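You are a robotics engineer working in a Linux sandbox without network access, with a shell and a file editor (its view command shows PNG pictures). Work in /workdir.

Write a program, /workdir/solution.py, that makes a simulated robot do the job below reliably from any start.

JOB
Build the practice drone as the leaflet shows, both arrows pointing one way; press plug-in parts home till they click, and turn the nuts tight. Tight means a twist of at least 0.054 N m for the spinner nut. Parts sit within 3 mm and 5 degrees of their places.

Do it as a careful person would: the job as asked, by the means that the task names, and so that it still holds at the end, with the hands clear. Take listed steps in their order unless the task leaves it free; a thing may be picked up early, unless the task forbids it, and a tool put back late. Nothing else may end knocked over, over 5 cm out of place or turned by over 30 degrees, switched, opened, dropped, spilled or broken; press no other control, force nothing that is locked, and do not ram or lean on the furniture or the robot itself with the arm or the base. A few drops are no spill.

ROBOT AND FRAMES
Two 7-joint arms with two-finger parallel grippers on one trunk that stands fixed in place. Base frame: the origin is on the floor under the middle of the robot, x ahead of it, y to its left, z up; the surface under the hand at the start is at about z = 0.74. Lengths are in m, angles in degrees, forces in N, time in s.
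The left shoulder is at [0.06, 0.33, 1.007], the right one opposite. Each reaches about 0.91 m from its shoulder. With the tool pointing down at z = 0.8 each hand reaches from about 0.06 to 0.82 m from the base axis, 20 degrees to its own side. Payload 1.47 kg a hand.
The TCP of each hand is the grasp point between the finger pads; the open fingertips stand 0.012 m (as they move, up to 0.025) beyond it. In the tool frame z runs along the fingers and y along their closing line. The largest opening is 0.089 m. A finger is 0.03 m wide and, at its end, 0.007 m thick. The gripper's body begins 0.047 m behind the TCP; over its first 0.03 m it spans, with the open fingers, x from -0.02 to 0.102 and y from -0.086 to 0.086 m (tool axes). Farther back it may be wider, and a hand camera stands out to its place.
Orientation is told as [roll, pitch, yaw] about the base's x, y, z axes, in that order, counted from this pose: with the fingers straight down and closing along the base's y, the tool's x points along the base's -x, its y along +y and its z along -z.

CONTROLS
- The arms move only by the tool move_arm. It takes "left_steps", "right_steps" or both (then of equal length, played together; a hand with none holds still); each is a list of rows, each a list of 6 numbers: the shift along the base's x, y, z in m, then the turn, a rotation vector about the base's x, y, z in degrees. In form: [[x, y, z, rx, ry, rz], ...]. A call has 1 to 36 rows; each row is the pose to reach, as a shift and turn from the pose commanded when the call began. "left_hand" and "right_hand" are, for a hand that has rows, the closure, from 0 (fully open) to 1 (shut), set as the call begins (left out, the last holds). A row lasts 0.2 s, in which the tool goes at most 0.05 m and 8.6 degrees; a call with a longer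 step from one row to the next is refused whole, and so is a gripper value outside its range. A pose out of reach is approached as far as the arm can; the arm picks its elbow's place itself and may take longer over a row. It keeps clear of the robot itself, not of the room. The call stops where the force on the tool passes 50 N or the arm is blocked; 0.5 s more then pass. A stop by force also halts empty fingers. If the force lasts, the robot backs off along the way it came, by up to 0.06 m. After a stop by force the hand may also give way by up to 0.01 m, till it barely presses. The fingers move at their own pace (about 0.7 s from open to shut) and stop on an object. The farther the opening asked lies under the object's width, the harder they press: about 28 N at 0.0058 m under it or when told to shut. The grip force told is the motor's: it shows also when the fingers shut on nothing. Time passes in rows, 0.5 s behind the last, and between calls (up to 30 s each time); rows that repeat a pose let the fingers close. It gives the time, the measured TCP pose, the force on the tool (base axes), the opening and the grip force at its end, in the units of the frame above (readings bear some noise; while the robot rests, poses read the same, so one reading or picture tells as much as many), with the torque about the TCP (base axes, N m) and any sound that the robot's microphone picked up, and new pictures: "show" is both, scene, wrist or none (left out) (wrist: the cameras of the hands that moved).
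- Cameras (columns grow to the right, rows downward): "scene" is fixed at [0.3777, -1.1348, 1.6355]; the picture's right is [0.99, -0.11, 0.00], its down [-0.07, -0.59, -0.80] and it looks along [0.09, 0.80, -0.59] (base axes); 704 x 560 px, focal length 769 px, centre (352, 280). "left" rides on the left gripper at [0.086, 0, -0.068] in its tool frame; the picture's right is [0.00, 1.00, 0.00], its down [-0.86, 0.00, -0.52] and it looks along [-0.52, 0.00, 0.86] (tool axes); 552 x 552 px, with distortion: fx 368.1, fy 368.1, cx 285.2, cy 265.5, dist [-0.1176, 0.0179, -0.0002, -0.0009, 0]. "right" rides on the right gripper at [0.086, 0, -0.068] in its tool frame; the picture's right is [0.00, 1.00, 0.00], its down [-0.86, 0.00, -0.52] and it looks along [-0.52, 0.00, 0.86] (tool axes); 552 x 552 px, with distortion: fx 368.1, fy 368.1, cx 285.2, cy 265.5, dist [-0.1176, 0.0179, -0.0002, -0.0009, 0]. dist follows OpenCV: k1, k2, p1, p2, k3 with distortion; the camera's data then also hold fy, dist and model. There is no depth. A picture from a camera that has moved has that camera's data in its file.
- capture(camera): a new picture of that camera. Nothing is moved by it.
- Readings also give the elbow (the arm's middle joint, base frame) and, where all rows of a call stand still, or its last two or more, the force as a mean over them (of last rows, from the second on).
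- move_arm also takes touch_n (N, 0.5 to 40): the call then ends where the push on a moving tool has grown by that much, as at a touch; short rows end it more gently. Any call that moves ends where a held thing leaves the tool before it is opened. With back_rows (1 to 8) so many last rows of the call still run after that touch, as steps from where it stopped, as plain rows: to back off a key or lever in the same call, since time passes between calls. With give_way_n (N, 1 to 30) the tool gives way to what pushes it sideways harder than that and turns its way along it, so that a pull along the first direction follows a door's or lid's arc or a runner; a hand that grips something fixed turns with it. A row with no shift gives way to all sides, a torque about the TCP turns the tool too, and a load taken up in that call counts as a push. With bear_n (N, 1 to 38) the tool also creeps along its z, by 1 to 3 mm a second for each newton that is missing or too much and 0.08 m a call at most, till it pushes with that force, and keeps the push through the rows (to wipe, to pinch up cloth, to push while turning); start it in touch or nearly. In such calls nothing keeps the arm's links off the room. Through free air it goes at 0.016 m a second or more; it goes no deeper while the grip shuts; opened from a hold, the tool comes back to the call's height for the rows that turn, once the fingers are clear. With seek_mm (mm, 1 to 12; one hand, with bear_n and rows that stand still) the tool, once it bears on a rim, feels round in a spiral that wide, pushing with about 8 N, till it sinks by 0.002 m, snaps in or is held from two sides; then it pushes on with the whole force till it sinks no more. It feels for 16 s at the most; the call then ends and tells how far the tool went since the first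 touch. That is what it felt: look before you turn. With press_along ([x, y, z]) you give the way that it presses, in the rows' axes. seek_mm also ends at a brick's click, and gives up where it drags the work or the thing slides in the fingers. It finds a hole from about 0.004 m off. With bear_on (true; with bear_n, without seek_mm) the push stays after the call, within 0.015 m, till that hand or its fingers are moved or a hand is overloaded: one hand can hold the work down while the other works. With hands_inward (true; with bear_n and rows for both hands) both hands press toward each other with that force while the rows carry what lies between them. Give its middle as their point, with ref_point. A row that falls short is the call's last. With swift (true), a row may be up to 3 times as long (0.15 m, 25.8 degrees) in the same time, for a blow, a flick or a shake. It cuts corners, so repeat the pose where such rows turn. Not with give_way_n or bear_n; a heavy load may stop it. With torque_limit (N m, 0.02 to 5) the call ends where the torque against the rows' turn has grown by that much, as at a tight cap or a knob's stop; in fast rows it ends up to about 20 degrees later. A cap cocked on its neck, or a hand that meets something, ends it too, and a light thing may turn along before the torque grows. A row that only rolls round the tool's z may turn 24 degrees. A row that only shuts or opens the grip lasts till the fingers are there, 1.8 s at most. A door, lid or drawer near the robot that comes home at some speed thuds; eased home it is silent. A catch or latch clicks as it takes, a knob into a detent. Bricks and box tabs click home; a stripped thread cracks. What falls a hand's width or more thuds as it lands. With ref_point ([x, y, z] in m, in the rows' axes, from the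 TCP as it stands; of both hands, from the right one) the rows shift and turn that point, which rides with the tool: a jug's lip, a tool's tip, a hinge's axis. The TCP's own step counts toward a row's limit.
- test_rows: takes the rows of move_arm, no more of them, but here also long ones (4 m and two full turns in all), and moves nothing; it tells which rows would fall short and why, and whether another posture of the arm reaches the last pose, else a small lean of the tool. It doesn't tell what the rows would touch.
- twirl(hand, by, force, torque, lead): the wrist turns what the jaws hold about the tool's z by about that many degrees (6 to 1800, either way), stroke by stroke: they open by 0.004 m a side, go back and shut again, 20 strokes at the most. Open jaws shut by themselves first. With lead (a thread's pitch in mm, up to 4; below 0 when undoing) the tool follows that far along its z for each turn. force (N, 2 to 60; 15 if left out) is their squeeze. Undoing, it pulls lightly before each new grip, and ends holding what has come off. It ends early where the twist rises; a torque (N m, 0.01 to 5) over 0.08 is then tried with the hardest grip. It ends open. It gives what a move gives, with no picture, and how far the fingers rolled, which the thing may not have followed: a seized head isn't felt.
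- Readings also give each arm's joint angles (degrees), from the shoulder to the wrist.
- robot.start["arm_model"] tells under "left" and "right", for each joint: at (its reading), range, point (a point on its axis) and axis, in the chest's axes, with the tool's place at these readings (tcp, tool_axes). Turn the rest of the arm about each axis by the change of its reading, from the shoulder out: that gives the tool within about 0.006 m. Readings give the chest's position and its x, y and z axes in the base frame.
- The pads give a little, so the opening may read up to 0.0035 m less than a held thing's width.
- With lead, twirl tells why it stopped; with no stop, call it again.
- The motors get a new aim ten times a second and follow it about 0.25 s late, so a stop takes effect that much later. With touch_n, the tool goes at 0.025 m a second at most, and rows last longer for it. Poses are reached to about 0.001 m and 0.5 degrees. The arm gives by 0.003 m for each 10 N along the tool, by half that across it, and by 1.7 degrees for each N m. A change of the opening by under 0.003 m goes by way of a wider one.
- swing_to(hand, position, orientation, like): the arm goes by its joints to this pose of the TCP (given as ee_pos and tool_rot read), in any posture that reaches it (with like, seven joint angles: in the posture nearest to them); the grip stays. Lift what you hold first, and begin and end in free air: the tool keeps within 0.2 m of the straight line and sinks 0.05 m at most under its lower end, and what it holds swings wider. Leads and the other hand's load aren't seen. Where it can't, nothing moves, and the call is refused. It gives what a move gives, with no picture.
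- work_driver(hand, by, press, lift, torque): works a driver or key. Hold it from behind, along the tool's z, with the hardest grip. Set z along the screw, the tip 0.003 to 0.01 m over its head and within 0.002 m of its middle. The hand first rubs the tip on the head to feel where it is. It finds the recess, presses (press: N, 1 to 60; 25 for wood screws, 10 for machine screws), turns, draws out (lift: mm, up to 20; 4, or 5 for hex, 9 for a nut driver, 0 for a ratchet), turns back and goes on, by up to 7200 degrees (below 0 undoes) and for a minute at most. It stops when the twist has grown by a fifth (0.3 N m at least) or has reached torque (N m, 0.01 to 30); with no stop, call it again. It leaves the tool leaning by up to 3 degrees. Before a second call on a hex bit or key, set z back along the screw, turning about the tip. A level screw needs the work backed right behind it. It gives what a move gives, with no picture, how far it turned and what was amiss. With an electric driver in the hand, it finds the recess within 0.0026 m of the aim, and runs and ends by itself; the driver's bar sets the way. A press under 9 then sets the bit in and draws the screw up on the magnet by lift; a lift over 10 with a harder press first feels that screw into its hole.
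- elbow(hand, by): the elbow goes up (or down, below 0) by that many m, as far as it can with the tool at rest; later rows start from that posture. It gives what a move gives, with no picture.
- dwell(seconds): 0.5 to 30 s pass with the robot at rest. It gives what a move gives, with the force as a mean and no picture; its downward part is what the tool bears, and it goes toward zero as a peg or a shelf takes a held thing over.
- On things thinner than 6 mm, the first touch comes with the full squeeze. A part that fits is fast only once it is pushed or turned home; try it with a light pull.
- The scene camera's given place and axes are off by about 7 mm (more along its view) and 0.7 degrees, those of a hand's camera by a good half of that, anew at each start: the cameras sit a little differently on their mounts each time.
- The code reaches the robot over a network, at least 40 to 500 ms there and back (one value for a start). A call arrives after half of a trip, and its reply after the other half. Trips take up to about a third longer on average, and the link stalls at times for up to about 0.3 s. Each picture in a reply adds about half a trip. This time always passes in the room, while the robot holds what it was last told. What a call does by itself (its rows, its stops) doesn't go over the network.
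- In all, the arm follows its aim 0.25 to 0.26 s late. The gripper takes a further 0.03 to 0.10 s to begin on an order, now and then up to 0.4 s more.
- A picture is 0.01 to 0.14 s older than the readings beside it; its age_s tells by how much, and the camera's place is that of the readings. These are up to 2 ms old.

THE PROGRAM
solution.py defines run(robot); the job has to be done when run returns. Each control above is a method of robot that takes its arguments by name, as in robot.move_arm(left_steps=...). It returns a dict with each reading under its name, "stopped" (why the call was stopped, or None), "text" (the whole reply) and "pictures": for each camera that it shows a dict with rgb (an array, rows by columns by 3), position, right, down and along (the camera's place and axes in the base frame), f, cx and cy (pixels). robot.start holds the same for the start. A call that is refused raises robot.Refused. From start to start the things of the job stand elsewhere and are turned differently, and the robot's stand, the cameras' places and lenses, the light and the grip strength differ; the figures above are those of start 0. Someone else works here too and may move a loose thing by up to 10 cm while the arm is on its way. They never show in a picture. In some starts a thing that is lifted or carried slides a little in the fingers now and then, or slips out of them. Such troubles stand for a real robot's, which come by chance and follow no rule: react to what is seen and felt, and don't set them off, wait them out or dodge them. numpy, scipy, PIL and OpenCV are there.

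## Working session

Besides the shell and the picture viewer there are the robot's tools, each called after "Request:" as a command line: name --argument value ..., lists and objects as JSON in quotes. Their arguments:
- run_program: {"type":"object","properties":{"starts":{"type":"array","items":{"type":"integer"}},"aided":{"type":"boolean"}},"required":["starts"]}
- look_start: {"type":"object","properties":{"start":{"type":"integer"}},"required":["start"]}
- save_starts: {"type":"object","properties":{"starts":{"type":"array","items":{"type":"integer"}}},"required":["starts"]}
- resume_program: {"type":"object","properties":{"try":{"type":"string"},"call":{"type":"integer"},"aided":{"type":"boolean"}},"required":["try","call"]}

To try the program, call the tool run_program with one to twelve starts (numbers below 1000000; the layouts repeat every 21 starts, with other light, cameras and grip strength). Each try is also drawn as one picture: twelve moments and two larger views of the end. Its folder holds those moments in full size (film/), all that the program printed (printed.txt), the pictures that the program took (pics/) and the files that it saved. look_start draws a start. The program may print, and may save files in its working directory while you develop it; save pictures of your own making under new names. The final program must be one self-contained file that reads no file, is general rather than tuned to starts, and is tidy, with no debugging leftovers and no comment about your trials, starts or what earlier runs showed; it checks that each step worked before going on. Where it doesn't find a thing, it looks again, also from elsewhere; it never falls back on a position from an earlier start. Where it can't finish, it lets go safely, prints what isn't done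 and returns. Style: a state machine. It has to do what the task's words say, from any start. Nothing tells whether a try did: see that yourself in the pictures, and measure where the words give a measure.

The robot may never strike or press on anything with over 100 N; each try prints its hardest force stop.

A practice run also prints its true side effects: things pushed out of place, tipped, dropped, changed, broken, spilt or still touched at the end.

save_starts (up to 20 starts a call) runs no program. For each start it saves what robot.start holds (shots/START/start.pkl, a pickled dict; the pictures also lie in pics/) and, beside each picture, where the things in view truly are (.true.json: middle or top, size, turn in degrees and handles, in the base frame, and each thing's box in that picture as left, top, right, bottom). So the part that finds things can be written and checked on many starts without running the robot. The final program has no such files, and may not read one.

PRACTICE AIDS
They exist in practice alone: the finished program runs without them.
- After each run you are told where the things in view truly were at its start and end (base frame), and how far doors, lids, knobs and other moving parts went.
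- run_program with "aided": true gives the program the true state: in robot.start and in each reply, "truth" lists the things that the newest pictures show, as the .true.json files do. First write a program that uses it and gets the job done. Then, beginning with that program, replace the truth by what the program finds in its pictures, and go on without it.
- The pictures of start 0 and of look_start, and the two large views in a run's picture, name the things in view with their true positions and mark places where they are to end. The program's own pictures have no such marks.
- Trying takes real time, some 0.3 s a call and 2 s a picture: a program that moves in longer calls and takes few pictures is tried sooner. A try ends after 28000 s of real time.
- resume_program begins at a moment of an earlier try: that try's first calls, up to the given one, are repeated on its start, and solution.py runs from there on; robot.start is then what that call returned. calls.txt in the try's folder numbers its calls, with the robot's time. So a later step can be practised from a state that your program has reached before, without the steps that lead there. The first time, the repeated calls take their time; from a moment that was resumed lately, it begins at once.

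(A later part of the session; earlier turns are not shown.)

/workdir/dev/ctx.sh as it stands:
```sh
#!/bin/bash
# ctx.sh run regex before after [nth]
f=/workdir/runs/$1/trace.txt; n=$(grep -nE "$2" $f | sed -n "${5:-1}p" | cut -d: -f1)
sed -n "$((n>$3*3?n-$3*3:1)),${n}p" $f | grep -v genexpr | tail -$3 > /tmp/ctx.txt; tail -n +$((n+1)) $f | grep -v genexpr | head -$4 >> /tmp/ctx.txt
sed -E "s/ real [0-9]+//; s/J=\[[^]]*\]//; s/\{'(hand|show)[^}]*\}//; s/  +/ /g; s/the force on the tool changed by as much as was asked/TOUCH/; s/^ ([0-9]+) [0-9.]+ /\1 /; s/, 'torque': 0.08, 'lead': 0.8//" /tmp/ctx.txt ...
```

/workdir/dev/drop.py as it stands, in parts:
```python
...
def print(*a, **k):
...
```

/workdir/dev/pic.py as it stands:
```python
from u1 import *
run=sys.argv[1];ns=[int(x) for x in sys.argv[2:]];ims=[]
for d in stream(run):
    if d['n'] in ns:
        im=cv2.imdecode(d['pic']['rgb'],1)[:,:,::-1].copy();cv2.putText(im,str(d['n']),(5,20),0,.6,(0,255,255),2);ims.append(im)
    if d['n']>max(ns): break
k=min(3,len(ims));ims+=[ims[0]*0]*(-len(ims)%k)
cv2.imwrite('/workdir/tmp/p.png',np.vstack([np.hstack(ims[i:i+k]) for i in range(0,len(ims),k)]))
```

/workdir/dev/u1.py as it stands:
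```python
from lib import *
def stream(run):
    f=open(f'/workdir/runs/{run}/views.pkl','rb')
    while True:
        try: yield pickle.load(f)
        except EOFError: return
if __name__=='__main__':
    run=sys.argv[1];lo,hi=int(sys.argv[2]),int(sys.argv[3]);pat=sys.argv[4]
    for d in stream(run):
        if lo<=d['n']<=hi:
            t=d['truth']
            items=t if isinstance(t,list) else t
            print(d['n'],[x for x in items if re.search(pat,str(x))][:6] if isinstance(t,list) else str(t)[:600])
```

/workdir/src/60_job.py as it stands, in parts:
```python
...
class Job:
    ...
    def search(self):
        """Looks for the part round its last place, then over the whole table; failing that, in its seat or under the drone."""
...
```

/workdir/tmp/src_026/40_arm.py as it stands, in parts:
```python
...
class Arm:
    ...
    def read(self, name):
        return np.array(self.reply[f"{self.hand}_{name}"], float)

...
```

View /workdir/tmp/p.png

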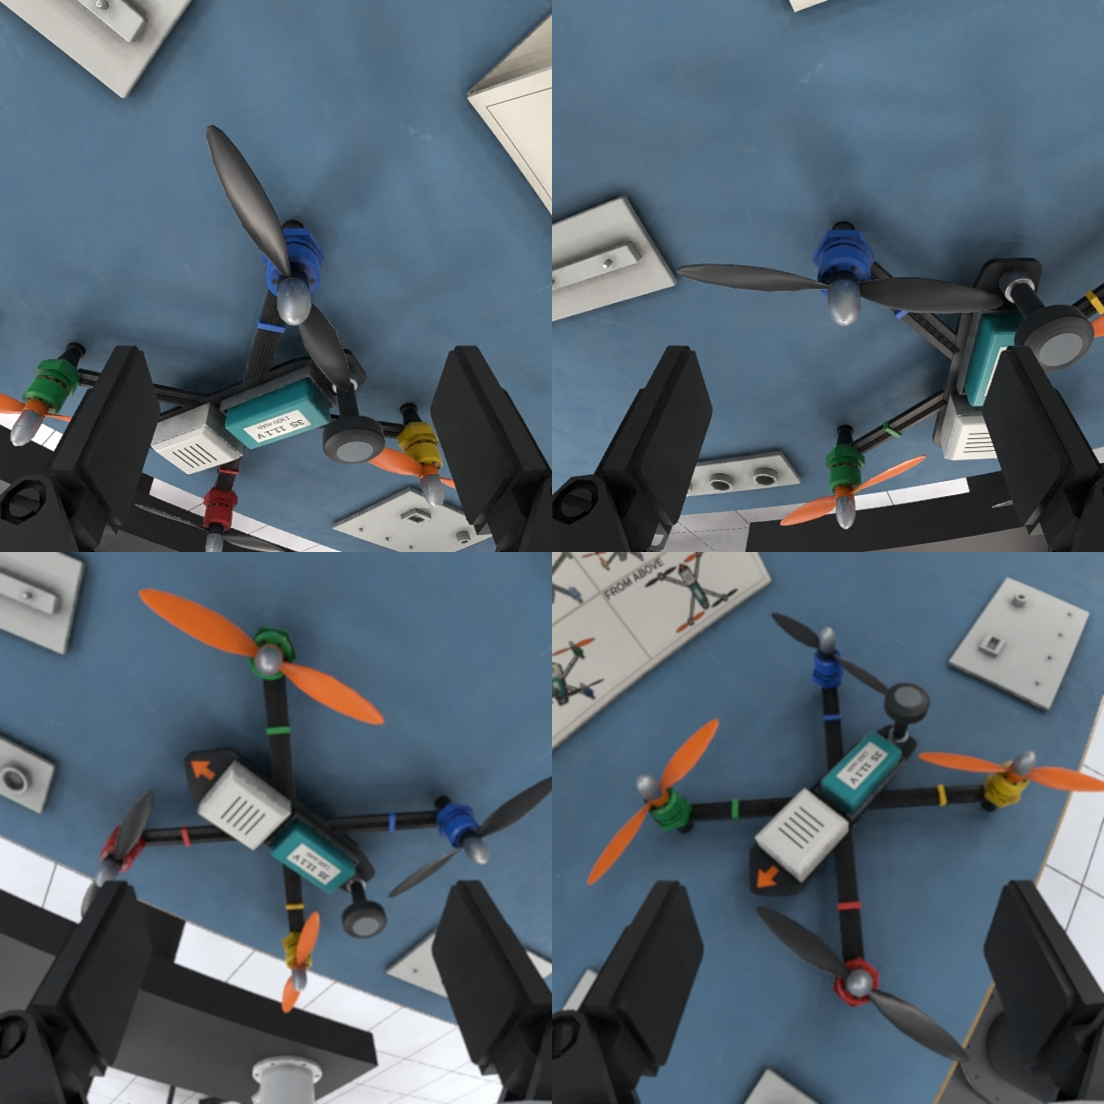

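```bash
cd /workdir && W=140 dev/ctx.sh 027_start45 "## Trying again: the frame is not" 10 3 1; echo ....; W=140 dev/ctx.sh 027_start45 "## Trying again: the frame is not" 6 0 2; echo ...;  W=140 dev/ctx.sh 027_start45 "## Trying again: the frame is not" 6 0 3; echo; grep -n "plan fit" runs/027_start45/trace.txt | sed -n 17,44p | cut -c1-150
```

```text
carry [orange propeller]
434 l move_1 [638.8 185.3 76.7] y-26.5 t10.0 F[-0.3 -1.5 0.3] w16.0 
435 l move_10 [640.1 185.5 129.2] y-26.5 t10.1 F[-0.2 0.2 -0.6] w16.0 
436 l move_20 [658.4 -90.6 128.3] y-52.2 t9.6 F[0. 0. 0.] w16.0 
437 l move_3 [ 658.3 -100.3 128.4] y-53.1 t9.6 F[ 0.3 -0.4 0.2] w16.0 
438 l move_3 [ 658.5 -100.5 120.8] y-53.1 t9.6 F[ 0.3 0.6 -0.7] w16.0 
line_up [orange propeller]
439 l move_1 [ 658.5 -100.7 120.9] y-53.2 t9.6 F[ 0.1 0. -0.3] w16.0 
 fit/track_frame 0.53 n76 d[ 1. -0. 0.][0. 0. 0.1]
## Trying again: the frame is not where it was
recover [orange propeller]
440 l move_1 [ 658.5 -100.7 120.9] y-53.2 t9.6 F[-0.2 -0.8 0. ] w16.0 
put_back [orange propeller]
....
476 l move_5 [ 659. -101.4 128.4] y-52.7 t10.1 F[ 0. -0.1 0.1] w15.8 
477 l move_3 [ 659.3 -101.7 122. ] y-52.7 t10.2 F[ 0.3 -0.9 0.6] w15.8 
line_up [orange propeller]
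478 l move_1 [ 659.2 -101.6 122. ] y-52.7 t10.1 F[ 0. 0.4 -0.6] w15.8 
 fit/track_frame 0.51 n73 d[0.2 0.6 0. ][ 0. 0. -0.1]
## Trying again: the frame is not where it was
...
515 l move_12 [ 661.1 -106.9 130.9] y-53.0 t9.8 F[-0.8 0.1 0.5] w15.9 
516 l move_3 [ 661.2 -107.2 122.9] y-53.0 t9.8 F[0.7 1.3 0.6] w15.9 
line_up [orange propeller]
517 l move_1 [ 661.1 -107.3 122.4] y-53.0 t9.8 F[ 0.3 0. -0.4] w15.9 
 fit/track_frame 0.47 n68 d[0.7 0.6 0. ][0. 0. 0.]
## Trying again: the frame is not where it was

651:     plan fit direct=True right cost 8 lean 0 w38 from [ 524.4 -536.7    0. ] y-0.8 t0.0 to [489.3  22.1  31. ] y67.0 t0.0 2.4s
700:     plan fit direct=True left cost 21 lean 0 w16 from [722.2 325.8  16. ] y153.2 t0.0 to [694.3 100.5  60.5] y172.0 t0.0 0.1s
710:     plan fit direct=True left cost 21 lean 0 w16 from [721.8 325.8  16. ] y153.2 t0.0 to [694.3 100.5  60.5] y172.0 t0.0 0.1s
760:     plan fit direct=True left cost 21 lean 0 w16 from [698.2 277.5  16. ] y153.3 t0.0 to [454.6 -79.8  60.5] y97.0 t0.0 0.1s
767:     plan fit direct=True left cost 21 lean 0 w16 from [697.5 277.4  16. ] y153.3 t0.0 to [454.6 -79.8  60.5] y97.0 t0.0 0.1s
817:     plan fit direct=True left cost 31 lean 10 w16 from [648.9 181.1  16. ] y153.4 t0.0 to [ 665.5 -110.    60.5] y126.9 t0.0 0.1s
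826:     plan fit direct=True left cost 31 lean 10 w16 from [649.3 180.8  16. ] y153.3 t0.0 to [ 664.4 -109.7   60.5] y126.9 t0.0 0.1s
903:     plan fit direct=True left cost 38 lean 10 w16 from [673.3 229.5  16. ] y153.4 t0.0 to [ 665.1 -110.    60.5] y127.0 t0.0 0.1s
910:     plan fit direct=True left cost 38 lean 10 w16 from [673.6 229.   16. ] y153.5 t0.0 to [ 665.1 -110.    60.5] y127.0 t0.0 0.1s
987:     plan fit direct=True left cost 34 lean 10 w16 from [596. 372.   0.] y-142.8 t0.0 to [ 665.  -110.    60.5] y127.0 t0.0 0.1s
994:     plan fit direct=True left cost 34 lean 10 w16 from [596.7 371.5   0. ] y37.3 t0.0 to [ 665.  -110.    60.5] y-53.0 t0.0 0.1s
1071:     plan fit direct=True left cost 39 lean 10 w16 from [596. 372.   0.] y36.6 t0.0 to [ 665.1 -109.9   60.5] y-38.0 t0.0 0.1s
1078:     plan fit direct=True left cost 39 lean 10 w16 from [597.  371.2   0. ] y36.6 t0.0 to [ 665.1 -109.9   60.5] y-38.0 t0.0 0.1s
1129:     plan fit direct=True left cost 9 lean 0 w16 from [618. 472.   0.] y-173.5 t0.0 to [484.5 128.8  60.5] y81.0 t0.0 0.1s
1137:     plan fit direct=True left cost 9 lean 0 w16 from [619.5 472.3   0. ] y6.9 t0.0 to [484.5 128.8  60.5] y-99.0 t0.0 0.1s
1187:     plan fit direct=False right cost 4 lean 0 w16 from [ 640. -250.    0.] y7.8 t0.0 to [ 448. -220.    0.] y7.8 t0.0 2.0s
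1198:     plan fit direct=False right cost 4 lean 0 w16 from [ 639.7 -250.7    0. ] y17.2 t0.0 to [ 448. -220.    0.] y47.2 t0.0 1.9s
1239:     plan fit direct=True left cost 3 lean 0 w16 from [ 448. -220.    0.] y47.2 t0.0 to [693.7  96.   69.5] y81.1 t0.0 0.2s
1250:     plan fit direct=True left cost 3 lean 0 w16 from [ 448.8 -220.9    0. ] y-51.8 t0.0 to [693.7  96.   69.5] y-23.9 t0.0 0.2s
1314:     plan fit direct=True right cost 3 lean 0 w16 from [ 437.1 -527.1    0. ] y1.6 t0.0 to [ 660.  -114.4   69.5] y50.8 t0.0 0.2s
1324:     plan fit direct=True right cost 3 lean 0 w16 from [ 438.1 -528.6    0. ] y43.1 t0.0 to [ 660.  -114.4   69.5] y95.8 t0.0 0.2s
1388:     plan fit direct=True right cost 3 lean 0 w16 from [ 398.2 -293.5    0. ] y15.9 t0.0 to [451.6 -82.5  69.5] y51.3 t0.0 0.3s
1397:     plan fit direct=True right cost 3 lean 0 w16 from [ 398.1 -294.4    0. ] y-8.0 t0.0 to [451.6 -82.5  69.5] y21.3 t0.0 0.3s
1463:     plan fit direct=True right cost 3 lean 0 w16 from [ 510. -214.    0.] y9.3 t0.0 to [484.1 123.1  69.5] y51.7 t0.0 0.2s
1472:     plan fit direct=True right cost 3 lean 0 w16 from [ 510.6 -213.6    0. ] y46.9 t0.0 to [484.1 123.1  69.5] y81.7 t0.0 0.2s
```

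```bash
cd /workdir && for i in 1 2 3 4; do n=$(grep -n "REFUSED" runs/027_start52/trace.txt | sed -n ${i}p | cut -d: -f1); sed -n "$((n-7)),$((n+1))p" runs/027_start52/trace.txt | sed -E "s/F\[[^]]*\]//; s/  +/ /g" | cut -c1-150; echo ...; done
```

```text
 find red motor: []
 find red motor: []
 plan fit direct=False left cost 57 lean 37 w28 from [376.2 491.8 14. ] y-86.7 t90.0 to [504. 558. 0.] y-56.7 t0.0 0.3s
grasp [red motor] real 434
 146 365.3 l move_20 {'hand': 0.55} [344.6 487.8 93.5] y7.1 t52.0 w39.5 J=[ -95 163 -167 5 91] 
 147 367.0 l move_4 {'hand': 0.55} [343.8 489.1 93.9] y3.9 t53.0 w39.5 J=[-100 161 -163 2 80] 
 148 370.6 l move_14 [344.6 489.7 173.6] y3.9 t52.9 w39.5 J=[ -74 161 -143 -12 76] 
 REFUSED swing_to it found no way there; nothing moved
## Trying again: it found no way there; nothing moved
...
 find red motor: []
 find red motor: []
 plan fit direct=False left cost 63 lean 37 w28 from [376.2 491.8 14. ] y-86.6 t90.0 to [504. 558. 0.] y-56.6 t0.0 0.3s
grasp [red motor] real 488
 165 424.6 l move_20 {'hand': 0.55} [345.1 486.6 93.7] y7.2 t52.3 w40.1 J=[ -97 164 -162 7 81] 
 166 426.2 l move_4 {'hand': 0.55} [346.3 488.1 94.2] y3.6 t52.9 w40.1 J=[-102 163 -156 4 69] 
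 167 429.9 l move_14 [344.2 488.1 173.5] y3.6 t52.8 w40.1 J=[ -74 163 -139 -12 71] 
 REFUSED swing_to it found no way there; nothing moved
## Trying again: it found no way there; nothing moved
...
 find red motor: []
 find red motor: []
 plan fit direct=False left cost 69 lean 37 w28 from [376.1 491.8 14. ] y-86.8 t90.0 to [504. 558. 0.] y-56.8 t0.0 0.4s
grasp [red motor] real 540
 184 483.5 l move_20 {'hand': 0.55} [344.4 488.1 94.6] y6.9 t52.0 w39.6 J=[ -97 164 -161 6 80] 
 185 485.1 l move_4 {'hand': 0.55} [343.5 488.8 94. ] y3.5 t52.9 w39.6 J=[-102 162 -156 4 68] 
 186 488.8 l move_14 [343.1 489.5 174.4] y3.5 t52.9 w39.6 J=[ -74 162 -138 -12 71] 
 REFUSED swing_to it found no way there; nothing moved
## Trying again: it found no way there; nothing moved
...
 find red motor: []
 find red motor: []
 plan fit direct=False left cost 75 lean 37 w28 from [376.4 491.9 14. ] y-86.7 t90.0 to [504. 558. 0.] y-56.7 t0.0 0.4s
grasp [red motor] real 592
 203 541.9 l move_20 {'hand': 0.55} [345. 487.5 92.9] y5.8 t52.3 w39.7 J=[ -99 163 -160 6 78] 
 204 543.3 l move_3 {'hand': 0.55} [345.2 487.7 93.4] y3.7 t53.3 w39.7 J=[-102 162 -158 4 71] 
 205 546.9 l move_14 [344.1 488.1 174.5] y3.7 t53.1 w39.7 J=[ -74 162 -140 -12 73] 
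 REFUSED swing_to it found no way there; nothing moved
## Trying again: it found no way there; nothing moved
...
```

```bash
cd /workdir && grep -n "plan fit" runs/027_start52/trace.txt | sed -n 15,22p | cut -c1-150; n=$(grep -n "^grasp \[red motor" runs/027_start52/trace.txt | sed -n 5p | cut -d: -f1); sed -n "$((n-8)),$((n+26))p" runs/027_start52/trace.txt | grep -v genexpr | sed -E "s/F\[[^]]*\]//; s/  +/ /g" | cut -c1-130; cat > dev/x2.py <<'EOF'
import re,glob,collections,numpy as np
H=collections.Counter();R=collections.Counter()
for f in glob.glob('/workdir/runs/02[3-7]_*/trace.txt'):
    last=None
    for l in open(f):
        m=re.search(r'J=\[([^]]*)\]',l)
        if m:
            last=[int(x) for x in m[1].split()]
            if "'show'" in l: H[last[1]//5*5]+=1
        if 'REFUSED swing' in l or 'Trying again: the arm fell' in l: R[(last[1]//5*5,l.split()[-1])]+=1
print(sorted(H.items()));print(sorted(R.items()))
EOF
python dev/x2.py; cd dev; python pic.py 027_start45 439 517
```

```text
383:     plan fit direct=False left cost 77 lean 53 w28 from [376.4 491.9  14. ] y-86.7 t90.0 to [504. 558.   0.] y33.3 t0.0 0.4s
393:     plan fit direct=False left cost 77 lean 53 w28 from [376.3 491.7  14. ] y-86.9 t90.0 to [504. 558.   0.] y33.1 t0.0 0.4s
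435:     plan fit direct=True left cost 6 lean 0 w28 from [504. 558.   0.] y33.1 t0.0 to [453.9 113.   31. ] y-43.7 t0.0 1.2s
444:     plan fit direct=True left cost 6 lean 0 w28 from [503.7 558.3   0. ] y54.0 t0.0 to [453.9 113.   31. ] y16.3 t0.0 1.1s
494:     plan fit direct=True left cost 6 lean 0 w28 from [385.4 633.5   0. ] y-5.8 t0.0 to [504.1 319.4  31. ] y-43.7 t0.0 1.6s
502:     plan fit direct=True left cost 6 lean 0 w28 from [385.6 633.8   0. ] y54.1 t0.0 to [504.1 319.4  31. ] y16.3 t0.0 1.1s
552:     plan fit direct=True left cost 7 lean 0 w28 from [497.9 650.7   0. ] y66.7 t0.0 to [710.1 269.2  31. ] y76.3 t0.0 1.7s
560:     plan fit direct=True left cost 7 lean 0 w28 from [498.1 651.1   0. ] y6.8 t0.0 to [710.1 269.2  31. ] y16.3 t0.0 1.2s
 218 582.6 l move_1 {'show': 'wrist'} [366.3 494.5 103.2] y28.9 t0.2 w88.5 J=[-14 152 -4 39 4] 
 219 587.6 l move_20 {'hand': 0.0} [355.3 452.3 95. ] y87.6 t30.8 w88.5 J=[ 35 163 -36 34 110] 
 220 588.6 l move_1 {'hand': 0.0} [355.6 451.5 94.9] y88.1 t30.7 w88.5 J=[ 35 163 -36 34 110] 
 221 589.7 l move_1 {'show': 'wrist'} [355.3 451.3 95. ] y88.1 t30.7 w88.5 J=[ 35 163 -35 34 110] 
 find red motor: ['0.68 [376.3 491.7 14. ] y-86.9 t90.0']
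 find red motor: []
 find red motor: []
 plan fit direct=False left cost 77 lean 53 w28 from [376.3 491.7 14. ] y-86.9 t90.0 to [504. 558. 0.] y33.1 t0.0 0.4s
grasp [red motor] real 642
 222 599.1 l move_20 {'hand': 0.55} [348.4 479.4 98.9] y159.5 t19.5 w40.6 J=[ 3 164 36 30 96] 
 223 601.9 l move_10 {'hand': 0.55} [345.8 490.1 100. ] y-176.5 t36.8 w40.6 J=[ -7 170 92 11 68] 
 224 604.6 l move_9 {'touch_n': 8, 'hand': 0.55} [345.8 489.8 71.1] y-176.4 t36.8 w40.6 J=[ -6 166 111 14 47] 
 225 605.6 l move_1 {'show': 'wrist'} [345.9 489.7 71.3] y-176.5 t36.8 w40.6 J=[ -6 166 111 14 47] 
 fit/grasp 0.56 n133 d[-0.2 0.3 0. ][ 0. -0. 0.1]
 226 606.9 l move_1 [344.1 489. 71.3] y-176.8 t37.0 w40.6 J=[ -6 166 112 14 46] 
 227 610.5 l move_14 {'touch_n': 5} [343.6 489.5 31.1] y-176.7 t37.1 w40.6 J=[ -6 163 128 21 27] 
 228 612.3 l move_4 {'hand': 1.0} [343.6 489.3 31.2] y-176.8 t37.0 w28.0 J=[ -6 163 128 21 27] 
 229 613.3 l move_1 {'show': 'wrist'} [343.6 489.3 31.2] y-176.8 t37.0 w28.0 J=[ -6 163 128 21 27] 
 fit/grasp 0.58 n112 d[0.5 0.2 0. ][ 0. 0. -0.8]
 230 616.0 l move_8 [345. 489.8 63.4] y-176.8 t37.1 w28.0 J=[ -6 166 116 16 41] 
carry [red motor] real 657
 231 617.0 l move_1 {'show': 'wrist'} [345. 489.9 63.3] y-176.8 t37.0 w28.0 J=[ -6 166 116 16 41] 
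 232 620.1 l move_10 [343.7 489.3 115.3] y-176.8 t37.0 w28.0 J=[ -6 173 79 11 81] 
 233 624.9 l move_20 [400.9 520. 115.7] y91.4 t2.5 w28.0 J=[ 0 142 3 44 59] 
 234 629.8 l move_20 [471.2 559.4 116.6] y-21.6 t40.0 w28.0 J=[ -28 138 71 39 -119] 
 235 632.6 l move_10 [495. 571.7 116.1] y-56.5 t53.3 w28.0 J=[ -26 111 62 82 -142] 
 236 636.4 l move_15 {'touch_n': 8} [495.2 571.4 62.3] y-56.5 t53.3 w28.0 J=[ -24 110 66 79 -147] 
set_down [red motor] real 677
[(25, 6), (40, 15), (45, 243), (50, 264), (55, 311), (60, 438), (65, 655), (70, 569), (75, 425), (80, 481), (85, 427), (90, 430), (95, 937), (100, 795), (105, 659), (110, 368), (115, 302), (120, 290), (125, 368), (130, 358), (135, 228), (140, 299), (145, 368), (150, 153), (155, 332), (160, 499), (165, 333), (170, 21), (175, 2)]
[((15, 'short'), 2), ((20, 'short'), 2), ((25, 'short'), 7), ((35, 'short'), 1), ((45, 'moved'), 1), ((75, 'short'), 1), ((80, 'short'), 2), ((90, 'moved'), 1), ((105, 'moved'), 1), ((110, 'moved'), 1), ((115, 'short'), 1), ((160, 'moved'), 4)]
```

View /workdir/tmp/p.png

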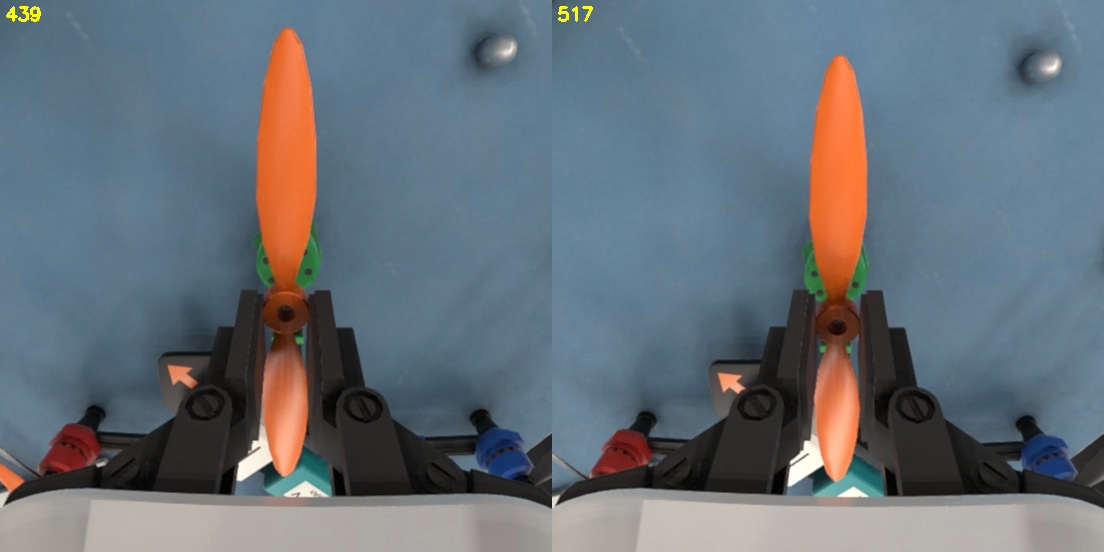

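```bash
cd /workdir && cat > dev/x3.py <<'EOF'
import re,glob,collections,numpy as np,pickle,zlib
S=collections.defaultdict(list)
for f in sorted(glob.glob('/workdir/runs/02[3-9]_*/trace.txt')):
    d=f[:-9];states=sorted(glob.glob(d+'state_*'));fr={int(s[-8:-4]):pickle.loads(zlib.decompress(open(s,'rb').read()))['frame'] for s in states}
    st=None
    for l in open(f):
        m=re.match(r'(\w+) \[(.*)\]',l)
        if m: st,kind=m[1],m[2].split()[-1] if m[2] else ''
        m=re.match(r"  (\d+) .*?\[ *([-\d.]+) +([-\d.]+) +([-\d.]+) *\] y([-\d.]+)",l)
        if m: n=int(m[1]);p=np.array([float(m[2]),float(m[3])])/1e3;yaw=float(m[5])
        m=re.search(r'fit/track_frame ([\d.]+) n(\d+) d\[([^]]*)\]',l)
        if m and st=='line_up':
            F=fr[max(k for k in fr if k<=n)];v=p-F[:2,3];rel=abs((yaw-np.degrees(np.arctan2(v[1],v[0]))+180)%360-180)
            S[kind,int((rel+22)//45*45) if kind in('propeller','nut','motor') else 0].append((float(m[1]),int(m[2]),np.linalg.norm([float(x) for x in m[3].split()])))
for k in sorted(S):
    a=np.array(S[k]);print(k,len(a),'score',np.sort(a[:,0])[:4],np.median(a[:,0]).round(2),'n',np.sort(a[:,1])[:3],np.median(a[:,1]),'d',np.sort(a[:,2])[-3:].round(1))
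EOF
python dev/x3.py; sed -n '/^def fit/,$p' src/20_vision.py
```

```text
('battery', 0) 39 score [0.62 0.73 0.74 0.74] 0.88 n [488. 498. 503.] 533.0 d [1.1 1.1 1.3]
('canopy', 0) 42 score [0.79 0.81 0.82 0.82] 0.92 n [531. 534. 535.] 570.5 d [1.  1.1 1.2]
('controller', 0) 38 score [0.75 0.78 0.86 0.86] 0.92 n [599. 609. 614.] 642.5 d [0.7 0.8 0.9]
('mast', 0) 38 score [0.75 0.75 0.75 0.78] 0.85 n [335. 338. 357.] 441.5 d [1.1 1.6 1.7]
('motor', 0) 23 score [0.78 0.79 0.79 0.83] 0.91 n [ 94. 102. 107.] 162.0 d [1.1 1.3 1.3]
('motor', 45) 44 score [0.73 0.8  0.8  0.81] 0.9 n [161. 197. 199.] 255.0 d [0.8 0.9 1.1]
('motor', 90) 46 score [0.75 0.77 0.78 0.81] 0.88 n [218. 231. 238.] 327.5 d [0.7 0.8 0.9]
('motor', 135) 28 score [0.76 0.81 0.81 0.82] 0.92 n [267. 284. 285.] 317.5 d [0.9 0.9 1.1]
('motor', 180) 15 score [0.89 0.9  0.91 0.91] 0.95 n [265. 266. 277.] 300.0 d [0.6 0.7 0.8]
('nut', 0) 4 score [0.84 0.86 0.92 0.92] 0.89 n [177. 191. 191.] 191.0 d [0.3 0.4 0.5]
('nut', 45) 36 score [0.76 0.78 0.78 0.8 ] 0.86 n [174. 176. 179.] 221.5 d [0.9 1.2 1.2]
('nut', 90) 28 score [0.74 0.75 0.78 0.79] 0.86 n [237. 246. 246.] 286.5 d [0.8 0.9 1. ]
('nut', 135) 18 score [0.72 0.8  0.81 0.83] 0.86 n [216. 221. 230.] 282.0 d [0.8 1.  1. ]
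('nut', 180) 31 score [0.63 0.66 0.74 0.77] 0.91 n [210. 213. 214.] 254.0 d [1.1 1.3 1.3]
('propeller', 0) 9 score [0.47 0.51 0.53 0.76] 0.77 n [68. 73. 76.] 83.0 d [1.  1.  1.3]
('propeller', 45) 68 score [0.66 0.69 0.69 0.7 ] 0.83 n [44. 46. 47.] 202.5 d [1.3 1.4 1.4]
('propeller', 90) 4 score [0.75 0.88 0.89 0.9 ] 0.88 n [201. 297. 306.] 301.5 d [0.4 0.4 0.7]
('propeller', 135) 53 score [0.72 0.74 0.74 0.75] 0.88 n [126. 137. 167.] 216.0 d [1.1 1.1 1.1]
('propeller', 180) 2 score [0.96 0.97] 0.96 n [134. 156.] 145.0 d [0.2 0.4]
('rotor', 0) 4 score [0.65 0.7  0.75 0.87] 0.72 n [272. 282. 299.] 290.5 d [0.4 0.4 0.4]
def fit(views, solids, pose, freedom=ON_TABLE, others=(), reaches=(10, 5, 3, 2)):
    """Moves the solids till their outlines lie on the pictures' edges.

    Each row of freedom is a step that they may take, at about its expected size.
    The score is the share of the visible outline that ends on an edge.
    """
    amounts = np.zeros(len(freedom))
    for reach in reaches:
        matches = [match_edges(view, solids, nudged(pose, amounts @ freedom), reach, others) for view in views]

        def errors(trial):
            moved = nudged(pose, trial @ freedom)
            return np.concatenate([misses(edges, moved) for edges in matches] + [trial])

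        amounts = least_squares(errors, amounts, loss="cauchy", f_scale=reach / 4, max_nfev=8).x
    pose = nudged(pose, amounts @ freedom)
    count = sum(len(edges.points) for edges in matches)
    hits = sum((abs(misses(edges, pose)) < 1.1).sum() for edges in matches)
    return Fit(pose, hits / max(count, 1), count)
```

```bash
cd /workdir && W=150 dev/ctx.sh 027_start49 "## Trying again: the orange propeller did" 22 12 1; echo; W=150 dev/ctx.sh 027_start48 "## Trying again: the nut has left" 20 3 1
```

```text
426 l move_8 {'touch_n': 5} [690.1 313.8 45.5] y-4.9 t10.1 F[0.1 0.1 0.1] w27.7 
427 l move_4 [690. 314. 46.2] y-4.9 t10.1 F[-1. -0.3 -0.3] w15.9 
428 l move_1 [690. 314. 46.2] y-4.9 t10.1 F[ 0.1 0.4 -1.3] w15.9 
 fit/grasp 0.89 n232 d[-0.1 0.1 0. ][-0. -0. 0.1]
429 l move_8 [689.8 315.2 76.3] y-5.0 t10.1 F[0.5 0.6 0.3] w15.9 
carry [orange propeller]
430 l move_1 [689.8 315.2 76.3] y-5.0 t10.1 F[ 0.1 -0.3 0. ] w15.9 
431 l move_10 [688.7 314.9 131.2] y-5.0 t10.1 F[-0.1 0.4 0.1] w15.9 
432 l move_20 [666. 1. 132.7] y-54.6 t10.0 F[-0.1 1.1 -0.7] w15.9 
433 l move_6 [662.3 -40.8 130.7] y-61.1 t9.9 F[ 0.1 -0.3 -0.5] w15.9 
434 l move_4 [661.1 -41.1 121.9] y-61.1 t9.9 F[0.7 0.3 0.4] w15.9 
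line_up [orange propeller]
435 l move_1 [661.4 -41. 122.3] y-61.1 t9.9 F[ 0.2 -0.1 -0.3] w15.9 
 fit/track_frame 0.77 n83 d[0.4 0.8 0. ][0. 0. 0.1]
insert [orange propeller]
436 l move_4 [663.1 -42. 111.7] y-61.6 t9.9 F[-0.9 -0.4 0.3] w15.9 
437 l move_15 {'touch_n': 3} [664.5 -42.1 106.6] y-61.6 t9.9 F[ 0. -0.1 0.6] w15.9 ['pop'] TOUCH 
press_home [orange propeller]
438 l move_3 {'bear_n': 12, 'seek_mm': 3} [664.3 -42.7 105.8] y-61.6 t10.3 F[-1.3 -0.5 0.6] w15.9 ['snap'] it sank and bears again, or is held from tw
439 l move_33 {'bear_n': 12} [665.2 -43.4 104.7] y-61.6 t10.9 F[-4.6 3.9 11.1] w15.9 
440 l move_8 [665.4 -42.7 126.3] y-61.5 t10.6 F[ 0.3 -0.5 0. ] w15.9 
## Trying again: the orange propeller did not go home
recover [orange propeller]
441 l move_1 [665.5 -42.7 126. ] y-61.5 t10.6 F[ 0.5 0.4 -0.3] w15.9 
put_back [orange propeller]
carry [orange propeller]
442 l move_1 [665.5 -42.7 126.1] y-61.5 t10.6 F[ 0.3 0.8 -0.1] w15.9 
443 l move_20 [635.6 277.1 129.3] y-17.8 t9.7 F[ 0.8 -0.1 -0.2] w15.9 
444 l move_20 [605.3 616.1 132.4] y28.0 t9.8 F[0.6 0.5 0.2] w15.9 
445 l move_1 [605.4 619.5 132.6] y28.5 t9.8 F[-0.1 -0.2 -0.6] w15.9 
446 l move_19 {'touch_n': 8} [605.6 619.4 63.7] y28.4 t9.8 F[ 0.6 -0.2 0.7] w15.9 
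set_down [orange propeller]
447 l move_1 [605.5 619.3 63.5] y28.4 t9.8 F[ 0.2 -0.6 -0.1] w15.9 
448 l move_8 {'touch_n': 2.5} [607.4 617.9 35.8] y28.4 t9.8 F[ 0.2 -0.8 -0.4] w15.9 

957 r move_1 [ 572.2 -275.3 63.4] y7.4 t0.0 F[0.1 0. 1.2] w27.5 
958 r move_13 {'touch_n': 5} [ 571.7 -275.7 26.2] y7.3 t0.0 F[ 0.1 -0.8 -0.6] w27.5 
959 r move_4 [ 571.8 -275.8 27.5] y6.8 t0.0 F[0.3 0.6 1. ] w15.9 
960 r move_1 [ 571.8 -275.8 27.5] y6.8 t0.0 F[ 0.5 -0.1 0.1] w15.9 
 fit/grasp 0.40 n35 d[-1.1 2.7 0. ][-0. 0. 0.1]
961 r move_8 [ 572.3 -275.4 59.2] y6.8 t0.1 F[-0.4 -0.1 -0.6] w15.9 
carry [spinner nut]
962 r move_1 [ 572.2 -275.3 58.9] y6.8 t0.0 F[ 0.1 -0.7 -0.6] w15.9 
963 r move_11 [ 572.3 -275.5 127.3] y6.9 t0.4 F[ 0.1 -0.5 -0.6] w15.9 
964 r move_19 [ 408.2 -126.8 128.5] y53.5 t0.4 F[-0.4 0.2 0.7] w15.9 
line_up [spinner nut]
965 r move_1 [ 408.4 -127. 128.4] y53.4 t0.4 F[0.5 0.1 0.3] w15.9 
 fit/track_frame 0.85 n258 d[0.4 0.3 0. ][0. 0. 0.1]
set_nut [spinner nut]
966 r move_6 [ 410.8 -127.7 111.3] y53.4 t0.2 F[ 0.8 -0.3 -0.5] w15.9 
967 r move_12 {'touch_n': 3} [ 411.3 -127.5 104.4] y53.5 t0.2 F[ 0. 0.9 -0.3] w15.9 TOUCH 
968 r move_3 {'bear_n': 8, 'seek_mm': 2} [ 410.8 -129.2 101.2] y53.7 t0.5 F[-1.7 2.9 7.4] w15.1 {'the right tool went since the first touch': [-0.0006
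tighten [spinner nut]
969 r twirl {'by': 900, 'force': 12} [ 403.1 -126.7 98.5] y53.5 t0.3 F[ 0.1 -0.7 -0.2] w4.4 the grip shut on nothing {'fingers rolled': 180.0, 'stroke
## Trying again: the nut has left its shaft
recover [spinner nut]
970 r move_1 [ 403.1 -126.7 98.5] y53.5 t0.3 F[ 0.2 -0.1 0. ] w4.4 
971 r move_3 [ 403.1 -126.7 98.5] y53.5 t0.3 F[ 0.3 -0.4 -0.6] w12.9 
```

```bash
cd /workdir && cat > dev/x4.py <<'EOF'
import re,glob,collections,numpy as np,sys
S=collections.defaultdict(list)
for f in sorted(glob.glob('/workdir/runs/02[3-9]_*/trace.txt')):
    st=None;cur=None
    for l in open(f):
        m=re.match(r'(\w+) \[(.*)\]',l)
        if m:
            st,kind=m[1],m[2].split()[-1] if m[2] else '';k=0
            if st in('insert','set_nut') and cur: cur['fit']=1
            if st in('choose',): cur=None
        m=re.match(r"  (\d+) .*?\[ *([-\d.]+) +([-\d.]+) +([-\d.]+) *\] y([-\d.]+)",l)
        if m: n=int(m[1]);yaw=np.radians(float(m[5]))
        m=re.search(r'fit/grasp ([\d.]+) n(\d+) d\[([^]]*)\]',l)
        if m:
            k+=1;d=[float(x) for x in m[3].split()];t=(d[0]*np.cos(yaw)+d[1]*np.sin(yaw),-d[0]*np.sin(yaw)+d[1]*np.cos(yaw))
            if k==1: pre=t
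            if k==2: cur=dict(run=f[14:25],n=n,score=float(m[1]),cnt=int(m[2]),x=round(t[0],1),y=round(t[1],1),prex=round(pre[0],1),seek=0,fit=0);S[kind].append(cur)
        if 'seek_mm' in l and cur: cur['seek']+=1
for k,L in S.items():
    a=np.array([[c['score'],c['x'],c['y'],c['x']-c['prex']] for c in L])
    print(k,len(L),'score',np.percentile(a[:,0],[0,5,50]).round(2),'x',np.percentile(a[:,1],[0,5,50,95,100]).round(1),'y',np.percentile(a[:,2],[0,5,50,95,100]).round(1),'x-pre',np.percentile(a[:,3],[0,5,50,95,100]).round(1),'seeks',sum(c['seek']>0 for c in L),'of',sum(c['fit'] for c in L))
    for c in L:
        if c['seek'] and k in('nut','propeller') or max(abs(c['x']),abs(c['y']))>1.5: print('    ',*[f'{v}' for v in c.values()])
EOF
python dev/x4.py; grep -n "ON_TABLE =\|UPRIGHT =\|ANY_WAY =" src/*.py; cat dev/pz.py dev/u1.py
```

```text
controller 65 score [0.5  0.56 0.8 ] x [-2.5 -1.3  0.   1.   1.4] y [-0.7 -0.5 -0.1  0.4  0.5] x-pre [-2.1 -1.1  0.1  1.   1.3] seeks 3 of 38
     023_start39 76 0.7 111 -1.7 -0.3 -0.4 0 1
     024_start32 410 0.51 130 -2.5 -0.2 -0.4 0 0
canopy 44 score [0.67 0.74 0.94] x [-1.6 -1.4 -0.4  1.   1.4] y [-0.8 -0.6 -0.1  0.3  0.3] x-pre [-1.4 -1.3 -0.3  0.9  1.6] seeks 13 of 37
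     023_start39 103 0.91 326 -1.6 -0.2 -0.2 0 1
battery 56 score [0.49 0.7  0.85] x [-1.9 -1.6 -0.4  0.6  0.9] y [-0.6 -0.5 -0.   0.5  0.7] x-pre [-1.9 -1.4 -0.1  0.9  0.9] seeks 38 of 38
     023_start31 166 0.72 200 -1.9 0.2 -2.1 0 0
     024_start28 247 0.58 239 -1.9 0.2 0.0 0 0
     025_start43 133 0.82 194 -1.6 -0.2 -0.3 1 1
     026_start29 217 0.7 192 -1.6 0.0 0.0 1 1
motor 194 score [0.31 0.64 0.81] x [-6.7 -0.9  0.1  1.2  1.7] y [-1.7 -0.6  0.   0.6  1.1] x-pre [-6.7 -0.9  0.   1.   1.5] seeks 50 of 149
     023_start40 244 0.83 119 -2.0 0.1 -0.1 1 1
     024_start28 528 0.8 131 -1.6 0.2 0.2 0 0
     025_start44 570 0.34 143 -1.5 -1.7 -0.9 0 0
     026_start29 265 0.88 122 1.7 0.0 0.7 1 1
     026_start53 911 0.39 107 -6.7 -0.4 0.0 0 0
     027_start49 176 0.71 137 -2.2 -0.3 0.1 0 1
nut 234 score [0.23 0.63 0.89] x [-3.  -1.7 -0.5  0.7  1.9] y [-1.3 -0.5 -0.1  0.5  2.8] x-pre [-2.4 -1.7 -0.4  0.7  2.4] seeks 18 of 113
     023_start25 586 0.73 30 -0.6 -0.2 -0.3 1 1
     023_start26 757 0.23 30 1.7 -0.1 -0.2 0 1
     023_start27 549 0.93 28 -0.6 -0.5 -0.2 1 1
     023_start31 613 0.77 30 -1.6 0.2 -0.8 0 0
     023_start31 686 0.73 30 -1.8 0.3 0.4 0 0
     023_start34 466 0.89 27 -0.2 0.1 -0.2 1 1
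     023_start39 187 0.97 29 -2.5 -0.0 -0.7 0 0
     023_start39 215 0.86 28 -2.3 -0.2 -0.2 0 0
     023_start39 519 0.96 28 -1.6 -0.1 0.1 0 1
     024_start21 220 0.94 32 -2.1 0.4 -0.2 0 0
     024_start28 380 0.88 33 -1.7 -0.3 -0.4 0 0
     025_start43 507 0.7 33 0.8 -0.4 -0.1 1 1
     025_start43 585 0.76 33 -0.8 -0.3 -0.1 1 1
     025_start44 997 0.93 29 0.2 -0.0 -0.3 1 1
     025_start51 810 0.75 8 -0.5 0.5 -0.1 1 1
     025_start57 646 0.93 28 0.3 0.2 0.2 1 1
     025_start58 574 0.83 30 -1.8 0.3 -0.1 0 1
     026_start21 966 0.91 32 -0.8 0.5 -0.1 1 1
     026_start28 748 0.86 29 -1.8 -0.3 -0.2 0 1
     026_start29 608 0.6 30 -1.8 -0.1 0.2 0 1
     026_start41 466 0.86 28 -2.0 0.0 -0.9 0 0
     026_start41 1146 0.89 28 -0.8 -0.2 -0.1 1 1
     027_start45 675 0.91 32 -0.4 -0.1 -0.3 1 1
     027_start45 715 0.94 32 0.7 -0.3 -0.1 1 1
     027_start46 625 0.71 31 -2.0 0.2 -0.1 1 1
     027_start48 589 0.93 30 -0.2 -0.0 0.3 1 1
     027_start48 960 0.4 35 -0.8 2.8 -0.6 1 1
     027_start49 529 0.97 32 -3.0 -0.5 -0.7 0 0
     027_start49 557 0.93 29 -0.5 -0.0 -0.5 1 1
     027_start49 661 0.82 33 1.9 -0.5 -0.5 0 1
     027_start49 704 0.93 30 -0.2 -0.1 -0.6 1 1
     027_start50 466 0.62 29 0.5 -0.1 0.4 1 1
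     027_start50 548 0.93 30 -2.3 -0.5 -0.3 0 1
     027_start52 587 0.94 31 -2.0 -0.2 -0.3 0 0
     027_start52 615 0.97 32 -1.6 -0.5 -0.7 0 1
mast 44 score [0.52 0.68 0.92] x [-1.6 -1.1 -0.4  0.7  0.9] y [-0.7 -0.6 -0.1  0.4  0.5] x-pre [-1.4 -1.  -0.2  0.9  1.4] seeks 1 of 37
     024_start22 908 0.68 137 -1.6 -0.7 -0.2 0 1
propeller 153 score [0.53 0.67 0.79] x [-1.9 -1.   0.   1.   4.3] y [-0.7 -0.4  0.   0.4  0.8] x-pre [-1.5 -0.9  0.   1.   3.8] seeks 47 of 130
     023_start25 409 0.81 222 -0.9 0.2 -0.1 1 1
     023_start26 408 0.78 214 0.6 -0.1 0.0 1 1
     023_start26 435 0.82 223 0.7 0.1 -0.1 1 1
     023_start26 463 0.85 223 0.0 0.1 -0.2 1 1
     023_start27 347 0.7 197 -0.0 -0.2 -0.1 1 1
     023_start34 365 0.83 216 0.8 0.4 0.1 1 1
     023_start35 478 0.73 235 -0.7 -0.2 -0.3 1 1
     023_start35 506 0.72 236 0.1 -0.1 -0.1 1 1
     023_start39 399 0.75 199 1.1 -0.3 0.2 1 1
     023_start39 450 0.86 207 -0.8 -0.0 0.3 1 1
     023_start40 355 0.81 226 0.5 0.2 -0.1 1 1
     023_start40 382 0.79 215 0.3 0.2 0.4 1 1
     024_start22 968 0.78 222 0.4 -0.3 -0.0 1 1
     024_start24 892 0.68 231 -0.2 -0.0 0.1 1 1
     024_start41 952 0.59 214 -1.0 -0.4 -1.0 1 1
     025_start42 386 0.82 214 -0.3 -0.2 0.2 1 1
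     025_start43 379 0.67 216 0.8 -0.5 0.1 1 1
     025_start43 407 0.81 219 0.0 -0.2 0.4 1 1
     025_start44 745 0.86 222 -0.3 -0.1 0.0 1 1
     025_start44 771 0.79 233 -1.1 -0.2 -0.2 1 1
     025_start44 826 0.86 221 0.4 -0.0 0.3 1 1
     025_start51 457 0.78 212 0.8 0.2 0.3 1 1
     025_start58 446 0.79 214 0.9 0.3 0.2 1 1
     025_start58 473 0.85 223 0.2 0.4 0.2 1 1
     025_start58 499 0.82 214 0.3 0.5 -0.2 1 1
     026_start21 596 0.69 242 -0.1 0.3 -0.5 1 1
     026_start21 715 0.77 213 -0.2 0.7 -0.3 1 1
     026_start22 436 0.69 179 -0.2 -0.5 0.3 1 1
     026_start22 523 0.78 220 -0.9 0.0 0.2 1 1
     026_start24 478 0.53 227 4.3 0.4 0.5 1 1
     026_start24 533 0.91 192 1.5 0.2 0.4 1 1
     026_start28 469 0.63 215 0.3 -0.3 0.1 1 1
     026_start28 521 0.76 202 -0.3 0.1 -0.3 1 1
     026_start29 462 0.72 215 0.4 -0.1 0.4 1 1
     026_start29 553 0.9 210 -0.4 -0.0 -0.2 1 1
     026_start41 847 0.7 196 -1.9 -0.2 -0.9 1 1
     026_start41 981 0.83 199 -0.6 0.1 0.0 1 1
     027_start45 381 0.76 214 1.1 0.1 -0.2 1 1
     027_start45 549 0.92 222 -1.5 0.3 0.0 1 1
     027_start46 332 0.73 221 -0.0 -0.2 -0.2 1 1
     027_start46 410 0.86 223 0.2 0.1 0.0 1 1
     027_start47 381 0.82 219 -0.2 0.1 -0.0 1 1
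     027_start49 428 0.89 232 -0.1 0.1 -0.1 1 1
     027_start50 410 0.86 208 -0.7 0.1 0.1 1 1
     027_start50 437 0.87 210 0.4 0.1 -0.0 1 1
     027_start52 394 0.74 207 -0.0 -0.7 0.3 1 1
     027_start52 470 0.84 210 -0.7 -0.4 -0.0 1 1
rotor 21 score [0.43 0.45 0.55] x [-1.1 -0.5  0.3  1.   4.5] y [-2.  -0.5  0.   0.6  2.3] x-pre [-0.9 -0.5  0.2  0.9  4.8] seeks 4 of 4
     026_start22 819 0.43 70 4.5 -2.0 -0.3 0 0
     026_start29 937 0.6 154 1.0 2.3 0.1 0 0
src/20_vision.py:183:ON_TABLE = np.diag([20 * MM, 20 * MM, 0, 0, 0, 30])[[0, 1, 5]]
src/20_vision.py:184:UPRIGHT = np.diag([20 * MM, 20 * MM, 8 * MM, 0, 0, 30])[[0, 1, 2, 5]]
src/20_vision.py:185:ANY_WAY = np.diag([20 * MM, 20 * MM, 8 * MM, 10, 10, 30])
# pz.py run n... : zoom on the fingers
from u1 import *
run=sys.argv[1];ns=[int(x) for x in sys.argv[2:]];ims=[];R=int(os.environ.get('RAD',70))
for d in stream(run):
    if d['n'] in ns:
        p=dict(d['pic']);p['rgb']=cv2.imdecode(p['rgb'],1);L=Lens();s=d['state'];L.error,L.gain=s['arms'][HANDS.index(d['hand'])][:2];v=View(p,L,d['opening'])
        c=v.project(apply(v.tool,Z*.022));k=190/R
        im=cv2.warpAffine(np.clip(v.rgb*1.3,0,255).astype(np.uint8)[:,:,::-1].copy(),np.array([[k,0,190-k*c[0]],[0,k,190-k*c[1]]]),(380,380),flags=cv2.INTER_CUBIC)
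        if s['held'] is not None and s['part'] is not None and not os.environ.get('RAW'):
            kind=next(q for q in KINDS if q.name==s['loose'][s['part']][0]);pose=v.tool@s['held']
            for q in v.project(apply(pose,outline(v,kind.solids,pose,[])[0])): cv2.circle(im,tuple(int(x) for x in np.round((q-c)*k+190)),1,(0,255,0),-1)
        cv2.putText(im,str(d['n']),(5,20),0,.6,(0,255,255),2);ims.append(im)
    if d['n']>max(ns): break
k=min(3,len(ims));ims+=[ims[0]*0]*(-len(ims)%k)
cv2.imwrite('/workdir/tmp/p.png',np.vstack([np.hstack(ims[i:i+k]) for i in range(0,len(ims),k)]))
from lib import *
def stream(run):
    f=open(f'/workdir/runs/{run}/views.pkl','rb')
    while True:
        try: yield pickle.load(f)
        except EOFError: return
if __name__=='__main__':
    run=sys.argv[1];lo,hi=int(sys.argv[2]),int(sys.argv[3]);pat=sys.argv[4]
    for d in stream(run):
        if lo<=d['n']<=hi:
            t=d['truth']
            items=t if isinstance(t,list) else t
            print(d['n'],[x for x in items if re.search(pat,str(x))][:6] if isinstance(t,list) else str(t)[:600])
```

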